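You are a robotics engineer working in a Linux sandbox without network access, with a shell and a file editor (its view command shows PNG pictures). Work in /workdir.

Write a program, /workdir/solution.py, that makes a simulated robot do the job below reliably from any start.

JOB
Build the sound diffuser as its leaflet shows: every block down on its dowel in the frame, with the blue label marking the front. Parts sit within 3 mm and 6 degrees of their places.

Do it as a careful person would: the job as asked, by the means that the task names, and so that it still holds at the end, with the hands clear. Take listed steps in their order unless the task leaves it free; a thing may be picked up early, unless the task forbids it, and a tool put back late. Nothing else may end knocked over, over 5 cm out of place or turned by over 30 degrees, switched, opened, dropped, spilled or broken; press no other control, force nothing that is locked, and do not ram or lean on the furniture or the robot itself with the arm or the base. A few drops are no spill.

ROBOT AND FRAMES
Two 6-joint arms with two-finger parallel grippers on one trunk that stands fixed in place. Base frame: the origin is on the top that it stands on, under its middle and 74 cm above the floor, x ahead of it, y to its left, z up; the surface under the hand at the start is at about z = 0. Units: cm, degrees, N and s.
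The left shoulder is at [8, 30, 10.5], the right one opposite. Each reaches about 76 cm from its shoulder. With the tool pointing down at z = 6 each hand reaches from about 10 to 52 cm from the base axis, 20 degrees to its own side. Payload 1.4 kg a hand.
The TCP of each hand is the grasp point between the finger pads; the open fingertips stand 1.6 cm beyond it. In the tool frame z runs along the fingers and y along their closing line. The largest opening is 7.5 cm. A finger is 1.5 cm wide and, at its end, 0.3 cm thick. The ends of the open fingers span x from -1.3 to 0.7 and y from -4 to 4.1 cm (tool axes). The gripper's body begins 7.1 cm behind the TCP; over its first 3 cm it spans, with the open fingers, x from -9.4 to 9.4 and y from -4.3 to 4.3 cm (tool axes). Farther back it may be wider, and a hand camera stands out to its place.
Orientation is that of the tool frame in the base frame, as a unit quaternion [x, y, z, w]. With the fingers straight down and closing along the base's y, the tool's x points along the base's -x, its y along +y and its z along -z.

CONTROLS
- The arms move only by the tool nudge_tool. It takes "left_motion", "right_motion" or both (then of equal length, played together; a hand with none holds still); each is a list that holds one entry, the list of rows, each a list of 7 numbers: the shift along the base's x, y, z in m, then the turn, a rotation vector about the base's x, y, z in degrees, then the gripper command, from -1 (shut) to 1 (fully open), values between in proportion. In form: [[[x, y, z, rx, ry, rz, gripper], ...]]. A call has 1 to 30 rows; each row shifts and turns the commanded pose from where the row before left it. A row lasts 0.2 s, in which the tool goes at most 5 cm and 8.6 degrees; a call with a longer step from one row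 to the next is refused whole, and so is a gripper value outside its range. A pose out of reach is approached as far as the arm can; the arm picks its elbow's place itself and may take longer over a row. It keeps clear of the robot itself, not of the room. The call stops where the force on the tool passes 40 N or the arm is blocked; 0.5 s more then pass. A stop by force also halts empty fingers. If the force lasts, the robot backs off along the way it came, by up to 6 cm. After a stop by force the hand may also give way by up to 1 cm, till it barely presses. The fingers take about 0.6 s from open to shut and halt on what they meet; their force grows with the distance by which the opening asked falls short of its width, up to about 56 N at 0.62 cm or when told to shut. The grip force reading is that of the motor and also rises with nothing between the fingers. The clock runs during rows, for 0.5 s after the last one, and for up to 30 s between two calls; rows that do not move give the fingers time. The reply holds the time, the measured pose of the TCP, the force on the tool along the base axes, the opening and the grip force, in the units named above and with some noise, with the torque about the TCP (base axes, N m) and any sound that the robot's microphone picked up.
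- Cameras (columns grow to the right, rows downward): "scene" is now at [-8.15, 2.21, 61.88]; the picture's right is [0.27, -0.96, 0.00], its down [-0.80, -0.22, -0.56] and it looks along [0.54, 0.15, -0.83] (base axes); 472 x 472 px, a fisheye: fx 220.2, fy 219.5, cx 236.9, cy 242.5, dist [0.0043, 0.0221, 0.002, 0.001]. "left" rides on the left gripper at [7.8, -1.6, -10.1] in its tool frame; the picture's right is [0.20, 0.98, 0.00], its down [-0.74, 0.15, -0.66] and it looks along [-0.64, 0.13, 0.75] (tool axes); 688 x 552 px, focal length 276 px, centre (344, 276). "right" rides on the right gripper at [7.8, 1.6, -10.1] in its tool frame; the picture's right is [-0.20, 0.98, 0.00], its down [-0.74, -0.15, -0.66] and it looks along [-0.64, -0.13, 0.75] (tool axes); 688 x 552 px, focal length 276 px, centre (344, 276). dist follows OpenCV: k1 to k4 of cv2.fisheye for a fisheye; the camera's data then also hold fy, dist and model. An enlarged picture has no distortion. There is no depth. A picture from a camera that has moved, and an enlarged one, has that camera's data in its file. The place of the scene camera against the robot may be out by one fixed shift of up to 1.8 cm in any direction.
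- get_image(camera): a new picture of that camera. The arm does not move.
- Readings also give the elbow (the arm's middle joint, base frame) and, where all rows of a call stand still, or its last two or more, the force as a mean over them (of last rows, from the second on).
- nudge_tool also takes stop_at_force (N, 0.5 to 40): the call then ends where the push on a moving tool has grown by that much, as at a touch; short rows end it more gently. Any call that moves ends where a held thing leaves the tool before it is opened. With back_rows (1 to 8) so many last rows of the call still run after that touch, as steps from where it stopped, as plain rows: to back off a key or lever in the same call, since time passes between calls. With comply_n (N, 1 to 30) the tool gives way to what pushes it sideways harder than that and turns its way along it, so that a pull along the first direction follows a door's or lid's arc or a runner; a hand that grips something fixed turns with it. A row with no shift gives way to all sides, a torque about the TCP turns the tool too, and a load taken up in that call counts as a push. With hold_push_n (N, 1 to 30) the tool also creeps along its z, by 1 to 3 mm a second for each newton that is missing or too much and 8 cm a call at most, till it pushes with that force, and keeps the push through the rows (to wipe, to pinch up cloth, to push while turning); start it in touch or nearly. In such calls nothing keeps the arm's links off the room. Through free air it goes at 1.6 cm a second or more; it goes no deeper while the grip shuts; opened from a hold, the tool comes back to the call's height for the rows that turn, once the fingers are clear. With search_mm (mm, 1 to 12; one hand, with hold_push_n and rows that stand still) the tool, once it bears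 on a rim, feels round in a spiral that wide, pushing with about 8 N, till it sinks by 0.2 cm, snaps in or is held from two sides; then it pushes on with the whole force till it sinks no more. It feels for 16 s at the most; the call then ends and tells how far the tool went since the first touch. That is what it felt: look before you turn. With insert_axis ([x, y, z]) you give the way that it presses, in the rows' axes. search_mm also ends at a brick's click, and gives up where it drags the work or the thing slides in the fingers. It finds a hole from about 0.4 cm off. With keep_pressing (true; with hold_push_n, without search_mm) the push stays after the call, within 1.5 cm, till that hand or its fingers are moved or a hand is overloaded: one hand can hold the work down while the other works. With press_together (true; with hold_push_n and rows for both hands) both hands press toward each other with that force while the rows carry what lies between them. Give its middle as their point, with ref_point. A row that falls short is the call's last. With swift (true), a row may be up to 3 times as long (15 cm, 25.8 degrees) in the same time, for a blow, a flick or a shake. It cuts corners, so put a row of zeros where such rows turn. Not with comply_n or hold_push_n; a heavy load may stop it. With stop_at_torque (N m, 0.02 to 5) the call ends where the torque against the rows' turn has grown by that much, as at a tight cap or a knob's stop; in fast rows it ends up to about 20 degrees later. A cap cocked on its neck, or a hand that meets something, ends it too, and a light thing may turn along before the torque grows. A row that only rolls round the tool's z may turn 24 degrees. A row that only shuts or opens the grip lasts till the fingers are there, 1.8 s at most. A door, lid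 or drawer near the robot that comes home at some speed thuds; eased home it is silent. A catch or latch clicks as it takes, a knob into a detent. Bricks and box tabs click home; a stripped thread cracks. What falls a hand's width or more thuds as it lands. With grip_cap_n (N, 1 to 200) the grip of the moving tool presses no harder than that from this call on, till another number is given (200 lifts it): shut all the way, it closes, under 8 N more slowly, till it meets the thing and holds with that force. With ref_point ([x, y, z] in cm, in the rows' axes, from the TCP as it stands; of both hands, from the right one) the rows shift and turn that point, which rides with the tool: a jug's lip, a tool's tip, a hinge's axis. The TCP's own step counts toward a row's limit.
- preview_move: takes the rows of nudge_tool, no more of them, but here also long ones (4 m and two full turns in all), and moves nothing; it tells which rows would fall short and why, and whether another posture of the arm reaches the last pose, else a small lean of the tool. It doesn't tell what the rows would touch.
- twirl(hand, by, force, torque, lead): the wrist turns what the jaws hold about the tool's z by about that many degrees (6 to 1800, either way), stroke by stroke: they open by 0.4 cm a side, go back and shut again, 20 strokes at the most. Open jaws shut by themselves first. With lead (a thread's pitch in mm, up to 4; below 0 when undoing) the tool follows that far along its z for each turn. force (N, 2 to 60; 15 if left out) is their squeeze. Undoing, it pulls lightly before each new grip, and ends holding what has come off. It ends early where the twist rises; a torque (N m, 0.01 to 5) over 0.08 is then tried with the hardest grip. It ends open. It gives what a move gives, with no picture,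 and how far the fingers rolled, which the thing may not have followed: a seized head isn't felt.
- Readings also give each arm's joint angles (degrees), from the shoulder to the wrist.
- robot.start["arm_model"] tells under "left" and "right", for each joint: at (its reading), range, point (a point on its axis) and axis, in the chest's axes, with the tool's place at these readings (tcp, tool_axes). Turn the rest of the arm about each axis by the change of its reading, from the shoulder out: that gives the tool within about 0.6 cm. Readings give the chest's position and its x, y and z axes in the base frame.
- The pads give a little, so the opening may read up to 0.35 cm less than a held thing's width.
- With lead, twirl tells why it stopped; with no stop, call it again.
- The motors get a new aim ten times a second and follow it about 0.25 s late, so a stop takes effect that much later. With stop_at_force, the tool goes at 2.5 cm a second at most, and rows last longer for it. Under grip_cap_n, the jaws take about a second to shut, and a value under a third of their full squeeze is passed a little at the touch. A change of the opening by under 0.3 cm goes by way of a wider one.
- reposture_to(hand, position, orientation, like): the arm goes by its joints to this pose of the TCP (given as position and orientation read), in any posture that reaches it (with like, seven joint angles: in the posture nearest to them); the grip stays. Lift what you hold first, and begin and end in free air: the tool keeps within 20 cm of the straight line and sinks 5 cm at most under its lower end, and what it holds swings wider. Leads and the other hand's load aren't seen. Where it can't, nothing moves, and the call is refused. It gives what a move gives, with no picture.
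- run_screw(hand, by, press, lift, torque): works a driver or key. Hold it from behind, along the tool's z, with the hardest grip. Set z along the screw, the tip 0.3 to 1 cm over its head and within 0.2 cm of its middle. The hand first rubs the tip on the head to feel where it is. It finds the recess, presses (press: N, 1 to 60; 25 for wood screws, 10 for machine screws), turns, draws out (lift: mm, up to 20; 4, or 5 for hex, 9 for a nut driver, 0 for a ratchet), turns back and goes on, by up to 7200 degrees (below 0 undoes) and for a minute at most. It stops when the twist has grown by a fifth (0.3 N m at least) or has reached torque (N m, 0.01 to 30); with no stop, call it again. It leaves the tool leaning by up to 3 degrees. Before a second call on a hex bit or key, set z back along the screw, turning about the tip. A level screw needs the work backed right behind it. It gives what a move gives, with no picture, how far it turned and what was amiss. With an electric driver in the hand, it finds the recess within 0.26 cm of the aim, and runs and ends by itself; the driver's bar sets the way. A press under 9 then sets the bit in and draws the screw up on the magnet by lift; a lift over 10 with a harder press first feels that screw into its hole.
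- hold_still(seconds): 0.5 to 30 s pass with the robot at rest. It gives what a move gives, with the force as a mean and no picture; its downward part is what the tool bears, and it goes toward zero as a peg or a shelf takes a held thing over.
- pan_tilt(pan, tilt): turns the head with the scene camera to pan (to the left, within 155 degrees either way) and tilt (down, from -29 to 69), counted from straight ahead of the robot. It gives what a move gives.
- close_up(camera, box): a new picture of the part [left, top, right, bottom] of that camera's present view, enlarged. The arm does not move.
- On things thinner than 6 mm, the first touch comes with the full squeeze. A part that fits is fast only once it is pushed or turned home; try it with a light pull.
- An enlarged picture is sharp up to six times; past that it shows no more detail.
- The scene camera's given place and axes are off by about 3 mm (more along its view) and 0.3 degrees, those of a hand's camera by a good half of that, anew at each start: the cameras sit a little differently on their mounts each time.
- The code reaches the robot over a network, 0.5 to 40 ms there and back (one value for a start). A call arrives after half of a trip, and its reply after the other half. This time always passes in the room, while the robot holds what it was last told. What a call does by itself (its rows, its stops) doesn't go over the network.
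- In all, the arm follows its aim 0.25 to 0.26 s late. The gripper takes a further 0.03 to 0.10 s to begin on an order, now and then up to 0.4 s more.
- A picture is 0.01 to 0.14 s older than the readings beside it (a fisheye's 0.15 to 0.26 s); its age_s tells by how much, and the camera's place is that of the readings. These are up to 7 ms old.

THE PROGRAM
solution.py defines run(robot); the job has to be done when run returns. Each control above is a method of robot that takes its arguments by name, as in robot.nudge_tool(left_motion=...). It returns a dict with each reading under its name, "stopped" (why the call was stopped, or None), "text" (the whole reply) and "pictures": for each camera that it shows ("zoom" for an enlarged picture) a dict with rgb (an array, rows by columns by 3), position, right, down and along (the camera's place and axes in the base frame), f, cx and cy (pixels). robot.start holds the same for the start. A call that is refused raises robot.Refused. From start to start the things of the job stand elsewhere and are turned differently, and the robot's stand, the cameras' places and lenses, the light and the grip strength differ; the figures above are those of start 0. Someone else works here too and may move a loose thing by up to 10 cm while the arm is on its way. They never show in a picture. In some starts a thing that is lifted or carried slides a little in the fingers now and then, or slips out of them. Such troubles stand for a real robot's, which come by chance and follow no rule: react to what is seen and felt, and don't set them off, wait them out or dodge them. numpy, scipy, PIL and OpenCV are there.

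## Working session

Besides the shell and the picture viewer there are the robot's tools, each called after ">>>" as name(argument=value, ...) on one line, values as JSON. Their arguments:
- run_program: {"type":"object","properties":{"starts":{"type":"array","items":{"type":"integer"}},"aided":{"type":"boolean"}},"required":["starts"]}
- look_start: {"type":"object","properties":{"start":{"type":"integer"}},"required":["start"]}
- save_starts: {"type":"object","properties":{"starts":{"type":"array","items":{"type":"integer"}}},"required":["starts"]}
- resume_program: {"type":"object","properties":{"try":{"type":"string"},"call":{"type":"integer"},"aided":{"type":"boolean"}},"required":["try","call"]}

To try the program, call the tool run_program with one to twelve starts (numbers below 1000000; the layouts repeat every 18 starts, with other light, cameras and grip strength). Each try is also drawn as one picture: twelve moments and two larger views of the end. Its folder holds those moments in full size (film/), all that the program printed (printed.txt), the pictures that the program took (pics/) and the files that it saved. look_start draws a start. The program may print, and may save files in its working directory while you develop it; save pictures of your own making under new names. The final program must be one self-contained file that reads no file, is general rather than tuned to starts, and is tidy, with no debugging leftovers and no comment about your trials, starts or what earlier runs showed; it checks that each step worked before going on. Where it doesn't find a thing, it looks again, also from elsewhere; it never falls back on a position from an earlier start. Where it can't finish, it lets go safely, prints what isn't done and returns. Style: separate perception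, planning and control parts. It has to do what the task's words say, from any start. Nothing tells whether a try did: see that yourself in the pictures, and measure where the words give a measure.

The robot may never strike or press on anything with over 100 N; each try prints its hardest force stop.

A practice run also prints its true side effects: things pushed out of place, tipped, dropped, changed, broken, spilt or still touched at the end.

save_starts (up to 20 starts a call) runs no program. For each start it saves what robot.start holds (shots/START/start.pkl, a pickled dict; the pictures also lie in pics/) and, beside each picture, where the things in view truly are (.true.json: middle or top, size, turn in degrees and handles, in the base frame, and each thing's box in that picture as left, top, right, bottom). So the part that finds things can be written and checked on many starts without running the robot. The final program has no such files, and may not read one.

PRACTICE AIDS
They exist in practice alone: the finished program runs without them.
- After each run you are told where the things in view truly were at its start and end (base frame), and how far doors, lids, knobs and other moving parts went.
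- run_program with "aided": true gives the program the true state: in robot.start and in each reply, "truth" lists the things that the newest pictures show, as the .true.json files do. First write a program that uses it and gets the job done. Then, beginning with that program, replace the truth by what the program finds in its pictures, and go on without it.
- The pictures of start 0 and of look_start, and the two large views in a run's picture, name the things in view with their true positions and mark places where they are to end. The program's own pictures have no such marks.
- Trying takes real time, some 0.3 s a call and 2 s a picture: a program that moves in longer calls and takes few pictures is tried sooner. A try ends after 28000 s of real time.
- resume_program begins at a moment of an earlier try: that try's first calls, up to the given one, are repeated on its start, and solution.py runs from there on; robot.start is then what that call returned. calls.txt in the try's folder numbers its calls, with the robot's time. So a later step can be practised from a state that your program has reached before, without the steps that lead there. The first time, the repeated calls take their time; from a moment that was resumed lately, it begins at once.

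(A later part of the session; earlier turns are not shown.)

```bash
cd /workdir && ls -la . src dev && wc -l src/* dev/* && cat build.sh && cat src/a_base.py src/b_kit.py
```

```text
.:
total 116
drwxr-xr-x  9 agent agent  4096 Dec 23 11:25 .
drwxr-xr-x 22 root  root   4096 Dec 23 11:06 ..
-rwxr-xr-x  1 agent agent   337 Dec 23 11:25 build.sh
drwxr-xr-x  2 agent agent  4096 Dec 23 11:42 dev
drwxr-xr-x  2 agent agent  4096 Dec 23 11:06 pics
drwxr-xr-x 26 agent agent  4096 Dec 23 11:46 runs
drwxr-xr-x 20 agent agent  4096 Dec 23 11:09 shots
-rw-r--r--  1 agent agent 72145 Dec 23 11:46 solution.py
drwxr-xr-x  2 agent agent  4096 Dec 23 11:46 src
drwxr-xr-x  3 agent agent  4096 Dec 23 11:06 start0
-rw-r--r--  1 agent agent   603 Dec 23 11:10 tile.py
drwxr-xr-x  2 agent agent  4096 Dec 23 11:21 v

dev:
total 164
drwxr-xr-x 2 agent agent  4096 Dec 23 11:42 .
drwxr-xr-x 9 agent agent  4096 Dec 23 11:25 ..
-rw-r--r-- 1 agent agent   917 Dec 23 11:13 cal1.py
-rw-r--r-- 1 agent agent  9518 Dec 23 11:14 cal2.pkl
-rw-r--r-- 1 agent agent  4058 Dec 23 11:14 cal2.py
-rw-r--r-- 1 agent agent  5036 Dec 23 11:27 exp1.py
-rw-r--r-- 1 agent agent  6064 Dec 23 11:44 exp2.py
-rw-r--r-- 1 agent agent  2239 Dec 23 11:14 fit0.py
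-rw-r--r-- 1 agent agent   736 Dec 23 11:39 fric.py
-rw-r--r-- 1 agent agent  1763 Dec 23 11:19 grip.py
-rw-r--r-- 1 agent agent  1727 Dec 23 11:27 harness.py
-rw-r--r-- 1 agent agent  1706 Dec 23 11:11 kin0.py
-rw-r--r-- 1 agent agent  1285 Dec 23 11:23 lens.py
-rw-r--r-- 1 agent agent 64354 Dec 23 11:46 lib.py
-rw-r--r-- 1 agent agent  1001 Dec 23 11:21 mos.py
-rw-r--r-- 1 agent agent  1040 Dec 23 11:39 plot.py
-rw-r--r-- 1 agent agent  1258 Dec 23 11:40 show.py
-rw-r--r-- 1 agent agent  1229 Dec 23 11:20 survey_main.py
-rw-r--r-- 1 agent agent  1884 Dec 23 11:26 t_plan.py
-rw-r--r-- 1 agent agent  1307 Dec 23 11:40 t_round.py
-rw-r--r-- 1 agent agent  2077 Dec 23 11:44 t_see.py
-rw-r--r-- 1 agent agent   765 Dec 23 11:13 util.py

src:
total 100
drwxr-xr-x 2 agent agent  4096 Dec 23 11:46 .
drwxr-xr-x 9 agent agent  4096 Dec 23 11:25 ..
-rw-r--r-- 1 agent agent  5005 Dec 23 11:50 a_base.py
-rw-r--r-- 1 agent agent  6533 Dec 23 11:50 b_kit.py
-rw-r--r-- 1 agent agent 10863 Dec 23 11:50 c_kin.py
-rw-r--r-- 1 agent agent 35741 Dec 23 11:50 d_see.py
-rw-r--r-- 1 agent agent 20124 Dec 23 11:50 e_plan.py
-rw-r--r-- 1 agent agent  7345 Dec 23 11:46 f_ctl.py
   139 src/a_base.py
   170 src/b_kit.py
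   218 src/c_kin.py
   623 src/d_see.py
   367 src/e_plan.py
   141 src/f_ctl.py
    18 dev/cal1.py
    33 dev/cal2.pkl
    68 dev/cal2.py
    77 dev/exp1.py
    88 dev/exp2.py
    38 dev/fit0.py
    15 dev/fric.py
    33 dev/grip.py
    32 dev/harness.py
    29 dev/kin0.py
    20 dev/lens.py
  1295 dev/lib.py
    14 dev/mos.py
    15 dev/plot.py
    17 dev/show.py
    23 dev/survey_main.py
    27 dev/t_plan.py
    20 dev/t_round.py
    25 dev/t_see.py
    18 dev/util.py
  3563 total
#!/bin/bash
# build.sh [extra dev file]: src/*.py (+ dev/harness.py + extra) -> solution.py ; lib copy in dev/lib.py ; "final" strips DEV lines
cd /workdir; cat src/[a-z]_*.py > dev/lib.py
if [ "$1" == final ]; then grep -v '# DEV$' dev/lib.py > solution.py; elif [ "$1" != lib ]; then cat dev/lib.py dev/harness.py $1 > solution.py; fi
"""Builds the sound diffuser: twenty blocks go onto the dowels of the frame, as the leaflet shows."""
import itertools
from dataclasses import dataclass, field, replace
from functools import cached_property, lru_cache

import cv2
import numpy as np
from scipy.spatial.transform import Rotation


# ======================================================================================
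# Geometry (centimetres and degrees)
# ======================================================================================

def turn(vector):
    """Rotation matrix of a rotation vector."""
    return cv2.Rodrigues(np.radians(np.asarray(vector, float)))[0]


def turn_vector(matrix):
    return Rotation.from_matrix(matrix[:3, :3]).as_rotvec(degrees=True)


def pose(rotation=None, position=(0, 0, 0)):
    result = np.eye(4)
    if rotation is not None:
        result[:3, :3] = rotation
    result[:3, 3] = position
    return result


def flat_pose(x, y, z=0.0, yaw=0.0):
    return pose(turn([0, 0, yaw]), [x, y, z])


def inverse(transform):
    return pose(transform[:3, :3].T, -transform[:3, :3].T @ transform[:3, 3])


def apply(transform, points):
    return np.asarray(points, float) @ transform[:3, :3].T + transform[:3, 3]


def moved(transform, shift=(0, 0, 0), spin=(0, 0, 0)):
    """The pose shifted along, and turned in place about, the outer axes."""
    return pose(turn(spin) @ transform[:3, :3], transform[:3, 3] + shift)


def raised(transform, height):
    return pose(transform[:3, :3], transform[:3, 3] + [0, 0, height])


def difference(goal, start):
    """Shift and turn (six numbers) that lead from one pose to the other."""
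    return np.r_[goal[:3, 3] - start[:3, 3], turn_vector(goal[:3, :3] @ start[:3, :3].T)]


def alike(a, b, distance, angle):
    error = difference(a, b)
    return length(error[:3]) < distance and length(error[3:]) < angle


def yaw_of(transform):
    return np.degrees(np.arctan2(transform[1, 0], transform[0, 0]))


def lean_of(transform):
    """Angle between the pose's z axis and the vertical."""
    return np.degrees(np.arccos(np.clip(transform[2, 2], -1, 1)))


def wrap(angle, period=360.0):
    return (angle + period / 2) % period - period / 2


def unit(vectors):
    return vectors / (np.linalg.norm(vectors, axis=-1, keepdims=True) + 1e-12)


def length(vector):
    return float(np.linalg.norm(vector))


def axes_along(direction):
    """Some rotation whose z axis has this direction."""
    along = unit(direction)
    side = unit(np.cross(along, [0.01, 0.0, 1.0]))
    return np.c_[side, np.cross(along, side), along]


SQUARE_CORNERS = np.array([[1.0, 1.0], [-1.0, 1.0], [-1.0, -1.0], [1.0, -1.0]])
CORNER_SIGNS = np.array(list(itertools.product((-1, 1), repeat=3)), float)
BOX_EDGES = np.array([(a, a | bit) for a in range(8) for bit in (1, 2, 4) if not a & bit])


def face_points(fractions):
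    """Points on the faces of the cube from -1 to 1, with the faces' normals."""
    pairs = np.array(list(itertools.product(fractions, repeat=2)))
    points, normals = ([np.roll(np.c_[np.full(len(pairs), side), flat], axis, axis=1)
                        for axis in range(3) for side in (-1.0, 1.0)] for flat in (pairs, 0 * pairs))
    return np.vstack(points), np.vstack(normals)


@dataclass
class Box:
    """A cuboid, given by the pose of its middle and its half sizes."""
    pose: np.ndarray
    half: np.ndarray

    def corners(self):
        return apply(self.pose, CORNER_SIGNS * self.half)

    def surface(self, count=4):
        """Points spread over the faces, up to their edges."""
        return apply(self.pose, face_points(np.linspace(-1, 1, count))[0] * self.half)

    def distance(self, points):
        """Signed distance of points from the surface."""
        beyond = np.abs((points - self.pose[:3, 3]) @ self.pose[:3, :3]) - self.half
        return np.linalg.norm(np.maximum(beyond, 0), axis=-1) + np.minimum(beyond.max(axis=-1), 0)

    def entry(self, eye, rays, grow=0.0):
        """At what multiple of its length each ray enters the box (infinity if never), and across which axis."""
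        start = (eye - self.pose[:3, 3]) @ self.pose[:3, :3]
        rays = rays @ self.pose[:3, :3] + 1e-12
        a, b = (-self.half - grow - start) / rays, (self.half + grow - start) / rays
        near = np.minimum(a, b)
        enter, leave = near.max(axis=-1), np.maximum(a, b).min(axis=-1)
        return np.where((enter < leave) & (leave > 0), enter, np.inf), near.argmax(axis=-1)

    def hides(self, eye, points, grow=-0.01):
        """Which of the points lie behind the box as seen from the eye."""
        return self.entry(eye, points - eye, grow)[0] < 1

    def gap(self, others):
        """The least distance from the other boxes; below zero where they overlap."""
        points = self.surface(7)
        near = [box for box in others if box.distance(self.pose[:3, 3]) < length(self.half) + 5]
        return min([5.0] + [min(box.distance(points).min(), self.distance(box.corners()).min()) for box in near])

# ======================================================================================
# Model of the kit. The frame's own axes: x along its rows, y from the label to the back.
# ======================================================================================

CREAM, ORANGE, RED, BLACK, GREEN, BLUE, WHITE, OTHER = range(8)
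KINDS = (CREAM, ORANGE, RED, BLACK)     # in the order of the leaflet's steps
NAMES = ("cream", "orange", "red", "black")
HEIGHTS = (2.8, 4.8, 6.8, 8.8)
WIDTH, ROUNDING = 3.8, 0.1
COLUMNS, ROWS, PITCH = 5, 4, 3.85
CELLS = list(itertools.product(range(COLUMNS), range(ROWS)))
OUTER, INNER = np.array([11.075, 9.55]), np.array([9.675, 7.75])
FLOOR, RIM, DOWEL_TOP, DOWEL_RADIUS = 1.2, 2.2, 2.5, 0.39
LABEL, LABEL_HALF = np.array([0, -(OUTER[1] + INNER[1]) / 2, RIM]), 3.5
EDGE_SPACING = 0.25


def cell_centre(cell):
    return (np.array(cell) - [(COLUMNS - 1) / 2, (ROWS - 1) / 2]) * PITCH


def seat(cell, kind):
    """Pose in the frame of a block that is down on its dowel."""
    return flat_pose(*cell_centre(cell), FLOOR + HEIGHTS[kind] / 2)


def block_box(kind, where):
    return Box(where, np.array([WIDTH, WIDTH, HEIGHTS[kind]]) / 2)


def frame_boxes():
    middle, thick = (OUTER + INNER) / 2, (OUTER - INNER) / 2
    boxes = [Box(flat_pose(0, 0, FLOOR / 2), np.r_[OUTER, FLOOR / 2])]
    for side in (-1, 1):
        boxes.append(Box(flat_pose(side * middle[0], 0, RIM / 2), np.array([thick[0], OUTER[1], RIM / 2])))
        boxes.append(Box(flat_pose(0, side * middle[1], RIM / 2), np.array([OUTER[0], thick[1], RIM / 2])))
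    return boxes


@dataclass
class Shape:
    """Points on the edges of a thing, and its solid parts."""
    points: np.ndarray
    tangents: np.ndarray
    faces: np.ndarray       # normals of the two faces that meet in a rounded edge; zeros for a sharp one
    boxes: list

    @staticmethod
    def of(edges, boxes):
        samples = []
        for a, b, faces in edges:
            count = max(1, round(length(b - a) / EDGE_SPACING) - 1)
            samples.append((np.linspace(a, b, count + 2)[1:-1], [unit(b - a)] * count, [faces] * count))
        return Shape(*(np.concatenate(part) for part in zip(*samples)), boxes)

    def seen_from(self, eye):
        """Where the edge points appear to an eye (in the shape's axes), and which of them it sees."""
        visible = np.ones(len(self.points), bool)
        for box in self.boxes:
            visible[visible] = ~box.hides(eye, self.points[visible])
        facing = (self.faces * (eye - self.points)[:, None]).sum(axis=2, keepdims=True)
        shares = np.where((facing > 0).all(axis=1, keepdims=True), 1, np.abs(facing[:, ::-1]))
        return self.points + ROUNDING * (unit((self.faces * shares).sum(axis=1)) - self.faces.sum(axis=1)), visible


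def rounded_edges(box):
    sides = CORNER_SIGNS[BOX_EDGES].mean(axis=1)
    return [(a, b, (box.pose[:3, :3] * side).T[side != 0]) for (a, b), side in zip(box.corners()[BOX_EDGES], sides)]


def ring_edges(outline, height):
    ring = np.c_[outline, np.full(len(outline), height)]
    return [(a, b, np.zeros((2, 3))) for a, b in zip(ring, np.roll(ring, 1, axis=0))]


@lru_cache(maxsize=None)
def block_shape(kind):
    box = block_box(kind, np.eye(4))
    return Shape.of(rounded_edges(box), [box])


def frame_shape(seated):
    """The frame with the blocks (a box for each filled cell) that sit in it."""
    edges = []
    for half, height in ((OUTER, RIM), (INNER, RIM), (INNER, FLOOR)):
        edges += ring_edges(half * SQUARE_CORNERS, height)
    angles = np.radians(np.arange(0, 360, 30))
    circle = DOWEL_RADIUS * np.c_[np.cos(angles), np.sin(angles)]
    for cell in CELLS:
        edges += rounded_edges(seated[cell]) if cell in seated else ring_edges(cell_centre(cell) + circle,
                                                                              DOWEL_TOP - 0.12)
    return Shape.of(edges, frame_boxes() + list(seated.values()))


@dataclass(eq=False)
class Block:
    """A block's z axis runs from the end with the hole to the other end."""
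    kind: int
    pose: np.ndarray
    ends_known: bool = True     # False while the hole might as well be at the other end

    @property
    def box(self):
        return block_box(self.kind, self.pose)

    @property
    def middle(self):
        return self.pose[:3, 3]

    @property
    def upright(self):
        return lean_of(self.pose) < 12

    @property
    def on_table(self):
        """Whether it rests on the table with one of its faces."""
        return np.sort(self.box.corners()[:, 2])[3] < 0.6

    def reversed(self):
        return replace(self, pose=self.pose @ pose(turn([180, 0, 0])))


@dataclass
class Leaflet:
    panel: np.ndarray       # pose of its drawing of the diffuser from above
    scale: float            # of that drawing
    box: Box


@dataclass
class World:
    """What is known of the table."""
    frame: np.ndarray = None
    pattern: dict = None                            # cell: kind of block
    leaflet: Leaflet = None
    room: "Room" = None
    loose: list = field(default_factory=list)
    seated: dict = field(default_factory=dict)      # cell: box in the frame's axes

    def assembly(self):
        return [Box(self.frame @ box.pose, box.half) for box in frame_boxes() + list(self.seated.values())]

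    def dowels(self):
        return [Box(self.frame @ flat_pose(*cell_centre(cell)), np.array([0.33, 0.33, DOWEL_TOP]))
                for cell in CELLS if cell not in self.seated]

    def boxes(self, without=None):
        return self.assembly() + self.loose_boxes(without)

    def on_frame(self, block):
        return bool((np.abs(apply(inverse(self.frame), block.box.surface())[:, :2]) < INNER + 0.8).all(axis=1).any())

    def in_work_area(self, points):
        return ((self.room.distances(points)[0] > 1.5) & (self.leaflet.box.distance(points) > 0.5) & (points[:, 0] > 0)
                & (np.linalg.norm(points - self.frame[:3, 3], axis=1) < 60))

    def fill(self, cell):
        self.seated[cell] = block_box(self.pattern[cell], seat(cell, self.pattern[cell]))

    def loose_boxes(self, without=None):
        return [block.box for block in self.loose if block is not without]

    def open_cells(self, kind):
        return [cell for cell in CELLS if self.pattern[cell] == kind and cell not in self.seated]

    def missing(self, kind):
        kinds = [self.pattern[cell] for cell in self.seated] + [block.kind for block in self.loose]
        return len(CELLS) // len(KINDS) - kinds.count(kind)
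```

```bash
cd /workdir && cat src/c_kin.py src/f_ctl.py
```

```text
# ======================================================================================
# Model of the robot
# ======================================================================================

TOOL_DOWN = np.diag([-1.0, 1.0, -1.0])
FULL_OPENING = 7.5
FINGER_TIP = np.array([0.35, 0.0, 1.6])
# Outline of a finger in the tool's x and z, with its thickness there.
FINGER_FRONT = np.array([[0.7, 1.55, 0.3], [0.8, -1.8, 0.95], [1.0, -4.6, 2.4], [1.0, -6.6, 2.4]])
FINGER_BACK = np.array([[-0.1, 1.55, 0.3], [-3.3, -1.8, 0.95], [-7.6, -4.6, 2.4], [-9.4, -5.0, 2.4]])
GRIPPER_BODY = Box(flat_pose(-4.3, 0, -7.6), np.array([5.1, 4.5, 1.2]))


def tool_pose(position, heading, tilt):
    """Fingers down, then swung out by tilt towards the heading."""
    return pose(turn([0, 0, heading]) @ turn([0, -tilt, 0]) @ TOOL_DOWN, position)


def finger_corners(opening, side):
    outline = np.vstack([FINGER_FRONT, FINGER_BACK])
    return np.vstack([np.c_[outline[:, 0], side * (opening / 2 + part * outline[:, 2]), outline[:, 1]]
                      for part in (0, 1)])


class Kinematics:
    """One arm: a turning base, three joints that pitch, one that swings sideways and one that rolls."""
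    JOINTS = [0, 1, 3, 4, 5, 6]
    SQUARE = np.array([0.0, 0.0, 90.0, 90.0, 90.0, 0.0])    # here all axes lie along the base's

    def __init__(self, start, hand):
        model = start["arm_model"][hand]
        chest = pose(np.array(start["chest axes"]).T, start["chest position"])
        self.range = np.array(model["range"])[self.JOINTS]
        self.points = apply(chest, model["point"])[self.JOINTS]
        self.axes = unit(np.array(model["axis"])[self.JOINTS] @ chest[:3, :3].T)
        tool = chest @ pose(Rotation.from_matrix(np.array(model["tool_axes"]).T).as_matrix(), model["tcp"])
        links = self.links(self.SQUARE - np.array(model["at"])[self.JOINTS])
        self.points = np.array([apply(link, point) for link, point in zip(links, self.points)])
        self.axes = np.round([link[:3, :3] @ axis for link, axis in zip(links, self.axes)])
        self.tool = links[-1] @ tool
        self.wrist = np.r_[self.points[5, :2], self.points[4, 2]]
        self.base = self.points[0]

    def links(self, angles):
        chain, result = np.eye(4), []
        for angle, point, axis in zip(angles, self.points, self.axes):
            rotation = turn(axis * angle)
            chain = chain @ pose(rotation, point - rotation @ point)
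            result.append(chain)
        return result

    def forward(self, joints):
        return self.links(joints - self.SQUARE)[-1] @ self.tool

    def skeleton(self, joints):
        """Shoulder, elbow, end of the forearm, wrist motor and wrist."""
        links = self.links(joints - self.SQUARE)
        motor = self.wrist + [5.5, 0, 0]
        return np.array([self.points[1], apply(links[1], self.points[2]), apply(links[2], self.points[3]),
                         apply(links[3], motor), apply(links[3], self.wrist)])

    def solve(self, tool):
        """Joint angles for a tool pose, whatever their ranges; None if the arm is too short."""
        motion = tool @ inverse(self.tool)
        wrist = apply(motion, self.wrist) - self.base
        heading = np.arctan2(wrist[1], wrist[0])
        m = turn([0, 0, -np.degrees(heading)]) @ motion[:3, :3]
        pitch, roll = np.arctan2(m[0, 2], m[2, 2]), np.arctan2(m[1, 0], m[1, 1])
        swing = -np.arcsin(np.clip(m[1, 2], -1, 1))
        # In the arm's plane a point is the complex number height + i * reach.
        shoulder, elbow, end, middle = (complex(p[2], p[0]) for p in
                                        np.vstack([self.points[1:4], self.wrist]) - self.base)
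        upper, fore = elbow - shoulder, end - elbow
        span = complex(wrist[2], np.hypot(*wrist[:2])) - (middle - end) * np.exp(1j * pitch) - shoulder
        cosine = (abs(span) ** 2 - abs(upper) ** 2 - abs(fore) ** 2) / (2 * abs(upper) * abs(fore))
        if abs(cosine) > 1:
            return None
        bend = np.arccos(cosine) - np.angle(fore / upper)
        lift = np.angle(span / (upper + fore * np.exp(1j * bend)))
        angles = np.degrees([heading, lift, bend, pitch - lift - bend, swing, roll])
        return self.SQUARE + angles * self.axes.sum(axis=1)

    def margin(self, joints):
        """How far the joints are from the nearest end of a range, or from a stretched elbow."""
        if joints is None:
            return -90.0
        return min(np.min(joints - self.range[:, 0]), np.min(self.range[:, 1] - joints), (joints[2] - 28) / 3)


def spheres_along(a, b, radius, spacing):
    count = int(length(np.subtract(b, a)) / spacing) + 2
    return np.c_[np.linspace(a, b, count), np.full(count, radius)]


def box_along(a, b, radius):
    return Box(pose(axes_along(b - a), (a + b) / 2), np.array([0, 0, length(b - a) / 2]) + radius)


@lru_cache(maxsize=None)
def hand_spheres(opening, camera_side):
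    """Spheres (x, y, z, radius) in the tool's axes that cover the hand, with more margin away from the tips."""
    parts = []
    for level in (0, 0.25, 0.5, 0.75, 1, 1.33, 1.67, 2, 3):
        front, back = (np.array([np.interp(level, range(4), column) for column in edge.T])
                       for edge in (FINGER_FRONT, FINGER_BACK))
        for side, thickness in itertools.product((-1, 1), (0, front[2])):
            y = side * (opening / 2 + thickness)
            parts.append(spheres_along([front[0], y, front[1]], [back[0], y, back[1]], 0.25 + 0.15 * level, 1.3))
    for y, z in itertools.product(np.linspace(-4.3, 4.3, 7), (-6.6, -8.5)):
        parts.append(spheres_along([-9.3, y, z], [0.7, y, z], 0.9, 1.6))
    camera = [8.5, 1.75 * camera_side, -11.0]
    parts += [[[*camera, 2.4]], spheres_along([-2, 0, -12.2], camera, 1.4, 1.5),
              spheres_along([-4.4, 0, -11], [-4.4, 0, -17], 4.0, 3)]
    return np.vstack(parts)


class ArmModel:
    """An arm's shape, and where its tool truly is for a reading, as learnt from the hand's camera."""
    # Unknowns: six joint offsets, sag of three joints, shift of the arm's base, shift of the camera.
    SPREAD = np.array([1.2, 1.2, 1.2, 1.5, 1.5, 1.5, 0.5, 0.5, 0.5, 0.8, 0.8, 0.2, 0.12, 0.12, 0.12])
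    NOISE = np.array([0.15, 0.15, 0.12, 0.35, 0.35, 0.35])

    def __init__(self, start, hand):
        self.hand, self.kinematics = hand, Kinematics(start, hand)
        self.mount = inverse(self.read(start)) @ camera_pose(start["pictures"][hand])
        self.errors, self.doubt = np.zeros(len(self.SPREAD)), np.diag(self.SPREAD ** 2)

    def read(self, reply):
        return pose(Rotation.from_quat(reply[self.hand + "_orientation"]).as_matrix(),
                    reply[self.hand + "_position"])

    def true_pose(self, reading, errors=None):
        errors = self.errors if errors is None else errors
        joints = self.kinematics.solve(reading)
        if joints is None:
            return moved(reading, errors[9:12])
        reach = np.linalg.norm((self.kinematics.skeleton(joints) - self.kinematics.base)[:, :2], axis=1)
        joints = joints + errors[:6]
        joints[1:4] += errors[6:9] * (reach[4] - reach[:3]) / [30, 25, 7]
        return moved(self.kinematics.forward(joints), errors[9:12])

    def reading_for(self, tool):
        reading = tool
        for _ in range(3):
            error = difference(tool, self.true_pose(reading))
            reading = moved(reading, error[:3], error[3:])
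        return reading

    def camera(self, reading, errors=None):
        errors = self.errors if errors is None else errors
        return self.true_pose(reading, errors) @ moved(self.mount, errors[12:])

    def learn(self, reading, camera):
        """Takes in where the camera truly was at this reading (a Kalman filter's step)."""
        expected = self.camera(reading)
        slopes = np.array([difference(self.camera(reading, self.errors + step), expected)
                           for step in 0.01 * np.eye(len(self.errors))]).T / 0.01
        gain = self.doubt @ slopes.T @ np.linalg.inv(slopes @ self.doubt @ slopes.T + np.diag(self.NOISE ** 2))
        self.errors = self.errors + gain @ difference(camera, expected)
        self.doubt = self.doubt - gain @ slopes @ self.doubt

    def joints(self, tool):
        """The joint readings, to a fraction of a degree, that put the tool at a true pose."""
        joints = self.kinematics.solve(pose(tool[:3, :3], tool[:3, 3] - self.errors[9:12]))
        return None if joints is None else joints - self.offsets()

    def tool(self, joints):
        return moved(self.kinematics.forward(joints + self.offsets()), self.errors[9:12])

    def skeleton(self, joints):
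        return self.kinematics.skeleton(joints + self.offsets()) + self.errors[9:12]

    def offsets(self):
        return self.errors[:6] + np.r_[0, self.errors[6:8], 0, 0, 0]

    def margin(self, tool):
        return self.kinematics.margin(self.joints(tool))

    @property
    def base(self):
        return np.r_[self.kinematics.base[:2] + self.errors[9:11], 0]

    def heading_to(self, point):
        return np.degrees(np.arctan2(point[1] - self.base[1], point[0] - self.base[0]))

    def pedestal(self):
        return Box(flat_pose(*self.base[:2], 7), np.array([4.0, 4.0, 7.0]))

    @property
    def parked(self):
        """Joint angles at which the arm is folded up, out of the head's view of the table."""
        return np.array([15.0 * np.sign(self.base[1]), -45.0, 94.0, 5.0, 90.0, 0.0])

    def eye(self, tool):
        return apply(tool, self.mount[:3, 3])

    def own_gap(self, joints, spheres):
        """How much more room than the robot demands the spheres leave to the arm's shoulder and upper arm."""
        links = self.kinematics.links(joints + self.offsets() - Kinematics.SQUARE)
        x, y, _ = self.kinematics.base
        parts = (Box(links[0] @ flat_pose(x + 1.7, y, 7), np.array([3.0, 2.2, 5.6])),
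                 Box(links[1] @ flat_pose(x + 2.0, y, 24), np.array([1.7, 3.4, 13.0])))
        return min(np.min(box.distance(spheres[:, :3] - self.errors[9:12]) - spheres[:, 3]) for box in parts) - 1.6

    def spheres(self, tool, opening):
        local = hand_spheres(round(opening, 1), np.sign(self.mount[1, 3]))
        return np.c_[apply(tool, local[:, :3]), local[:, 3]]

    def boxes(self, joints):
        """The whole arm, roughly."""
        shoulder, elbow, end, motor, wrist = self.skeleton(joints)
        tool, offset = self.tool(joints), 5 * unit(elbow - shoulder)
        return [self.pedestal(), Box(flat_pose(*self.base), np.array([4.3, 10.8, 0.3])),
                box_along(shoulder, elbow, 3.6), box_along(elbow + offset, end, 4.2),
                box_along(motor, wrist, 4.0), Box(tool @ flat_pose(-4.3, 0, -7), np.array([5.5, 6.5, 9.0])),
                Box(tool @ flat_pose(5, self.mount[1, 3], -11.3), np.array([5.8, 2.2, 2.2]))]


# ======================================================================================
# Control
# ======================================================================================

class Setback(Exception):
    """A step did not work out; the table has to be looked at anew."""


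class Arm:
    """Moves one arm and reads its camera. Poses are true ones, as far as the arm's model knows."""
    ROW = np.array([2.6, 6.5])      # the longest shift and turn of one row
    MAX_ROWS = 30

    def __init__(self, robot, hand):
        self.robot, self.hand, self.model = robot, hand, ArmModel(robot.start, hand)
        self.picture = robot.start["pictures"][hand]
        self.gain = colour_gain(self.picture["rgb"])
        self.note(robot.start)
        self.command, self.grip = self.reading, FULL_OPENING

    def note(self, reply):
        self.reading, self.opening = self.model.read(reply), reply[self.hand + "_opening"]
        self.force = np.array(reply.get(self.hand + "_mean force", reply[self.hand + "_wrist_force"]))
        self.joints = np.array(reply[self.hand + "_joint angles"])[Kinematics.JOINTS]

    @property
    def tool(self):
        return self.model.true_pose(self.reading)

    def play(self, commands, **options):
        """Runs one row for each commanded pose. Returns why the robot stopped, or None."""
        for first in range(0, len(commands), self.MAX_ROWS):
            poses = [self.command] + commands[first:first + self.MAX_ROWS]
            rows = [np.r_[difference(b, a) / [100, 100, 100, 1, 1, 1], 2 * self.grip / FULL_OPENING - 1].tolist()
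                    for a, b in zip(poses, poses[1:])]
            reply = self.robot.nudge_tool(**{self.hand + "_motion": [rows]}, **options)
            self.note(reply)
            stopped = reply["stopped"] or next((text for key, text in reply.items() if "out of reach" in key), None)
            self.command = self.reading if stopped else poses[-1]
            if stopped:
                return stopped
        return None

    def glide(self, commands, pace=1.0, rest=2, **options):
        """Goes smoothly through commanded poses, then rests for some rows."""
        poses = [self.command] + list(commands)
        steps = np.array([difference(b, a) for a, b in zip(poses, poses[1:])])
        marks = np.r_[0, np.cumsum((np.linalg.norm(steps.reshape(-1, 2, 3), axis=2) / self.ROW).max(axis=1) + 1e-6)]
        count = int(marks[-1] / pace) + (4 if marks[-1] > pace else 1)
        speed = np.minimum(1, (np.minimum(np.arange(count), np.arange(count)[::-1]) + 1) / 3)
        rows = []
        for place in np.interp(marks[-1] * np.cumsum(speed) / speed.sum(), marks, np.arange(len(marks))):
            index = min(int(place), len(steps) - 1)
            rows.append(moved(poses[index], *np.split((place - index) * steps[index], 2)))
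        return self.play(rows + [poses[-1]] * rest, **options)

    def follow(self, tools, pace=1.0, rest=2):
        stopped = self.glide([self.model.reading_for(tool) for tool in tools], pace, rest)
        if stopped:
            raise Setback(f"the {self.hand} arm was stopped: {stopped}")

    def shift(self, shift, spin=(0, 0, 0), about=None, pace=0.3, rest=2, **options):
        """Moves the commanded pose on from where it is, turning about a point near the tool."""
        lever = np.zeros(3) if about is None else self.tool[:3, 3] - about
        return self.glide([moved(self.command, shift + turn(spin) @ lever - lever, spin)], pace, rest, **options)

    def settle_at(self, tool, tolerance=0.15):
        """Makes up for the distance by which the soft joints rest off their command."""
        for _ in range(3):
            error = difference(tool, self.tool)
            if length(error[:3]) < tolerance and length(error[3:]) < 1.0:
                return
            self.shift(np.clip(0.8 * error[:3], -0.6, 0.6), np.clip(0.6 * error[3:], -2, 2))

    def set_fingers(self, opening, rows=3):
        self.grip = opening
        self.play([self.command] * rows)

    def look(self, point=None, zoom=2.0):
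        """A view from the hand, enlarged around a point if one is given, with the gripper masked out."""
        if point is None:
            picture = self.robot.get_image(camera=self.hand)["pictures"][self.hand]
        else:
            whole = View(self.picture, self.model.camera(self.reading), self.gain)
            half = whole.size / zoom / 2
            middle = np.clip(whole.project(point), half, whole.size - half)
            box = [int(v) for v in np.r_[middle - half, middle + half]]
            picture = self.robot.close_up(camera=self.hand, box=box)["pictures"]["zoom"]
        self.reading = camera_pose(picture) @ inverse(self.model.mount)
        view = View(picture, self.model.camera(self.reading), self.gain)
        tool = self.tool
        for corners in (finger_corners(self.opening, -1), finger_corners(self.opening, 1), GRIPPER_BODY.corners()):
            view.paint(view.usable, apply(tool, corners), 0, grow=round(view.f / 70))
        return view


class Head:
    """The scene camera. It sees sharply only through enlarged pictures, which are stitched together."""

    def __init__(self, robot):
        self.robot, self.lens = robot, robot.start["pictures"]["scene"]
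        self.pose, self.correction, self.gain = camera_pose(self.lens), np.eye(4), None

    def face(self, pan, tilt=55.0):
        self.robot.pan_tilt(pan=float(pan), tilt=tilt)
        self.robot.hold_still(seconds=0.5)
        self.correction = np.eye(4)

    def enlarge(self, low, high):
        lens = self.lens
        window = np.array(list(itertools.product(*np.linspace(low, high, 5).T)))
        matrix = np.array([[lens["f"], 0, lens["cx"]], [0, lens.get("fy", lens["f"]), lens["cy"]], [0, 0, 1]])
        pixels = cv2.fisheye.distortPoints(window[None], matrix, np.array(lens["dist"]))[0]
        pixels = np.clip(pixels, 0, lens["rgb"].shape[1::-1])
        box = [int(v) for v in np.r_[np.floor(pixels.min(axis=0)), np.ceil(pixels.max(axis=0))]]
        return self.robot.close_up(camera="scene", box=box)["pictures"]["zoom"]

    def look(self, points=None, tile=0.62):
        """A view that holds these points, or else all of the table before the robot."""
        low, high = np.array([-0.92, -0.61]), np.array([0.92, 0.61])
        if points is not None:
            local = apply(inverse(self.pose), points)
            flat = np.clip(local[:, :2] / local[:, 2:], -1.3, 1.3)
            low, high = flat.min(axis=0) - 0.02, flat.max(axis=0) + 0.02
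        counts = np.ceil((high - low) / tile).astype(int)
        size = (high - low) / counts
        picture = stitch([self.enlarge(low + size * index - 0.01, low + size * index + size + 0.01)
                          for index in np.ndindex(*counts)])
        if points is None:
            self.gain = colour_gain(picture["rgb"])
        self.pose = self.correction @ camera_pose(picture)
        return View(picture, self.pose, self.gain)

    def level(self, view, frame):
        """Corrects the camera's place so that the frame lies flat on the table; returns the frame's pose."""
        level = flat_pose(*frame[:2, 3], 0, yaw_of(frame))
        self.correction = level @ inverse(frame) @ self.correction
        self.pose = view.pose = level @ inverse(frame) @ view.pose
        return level
```

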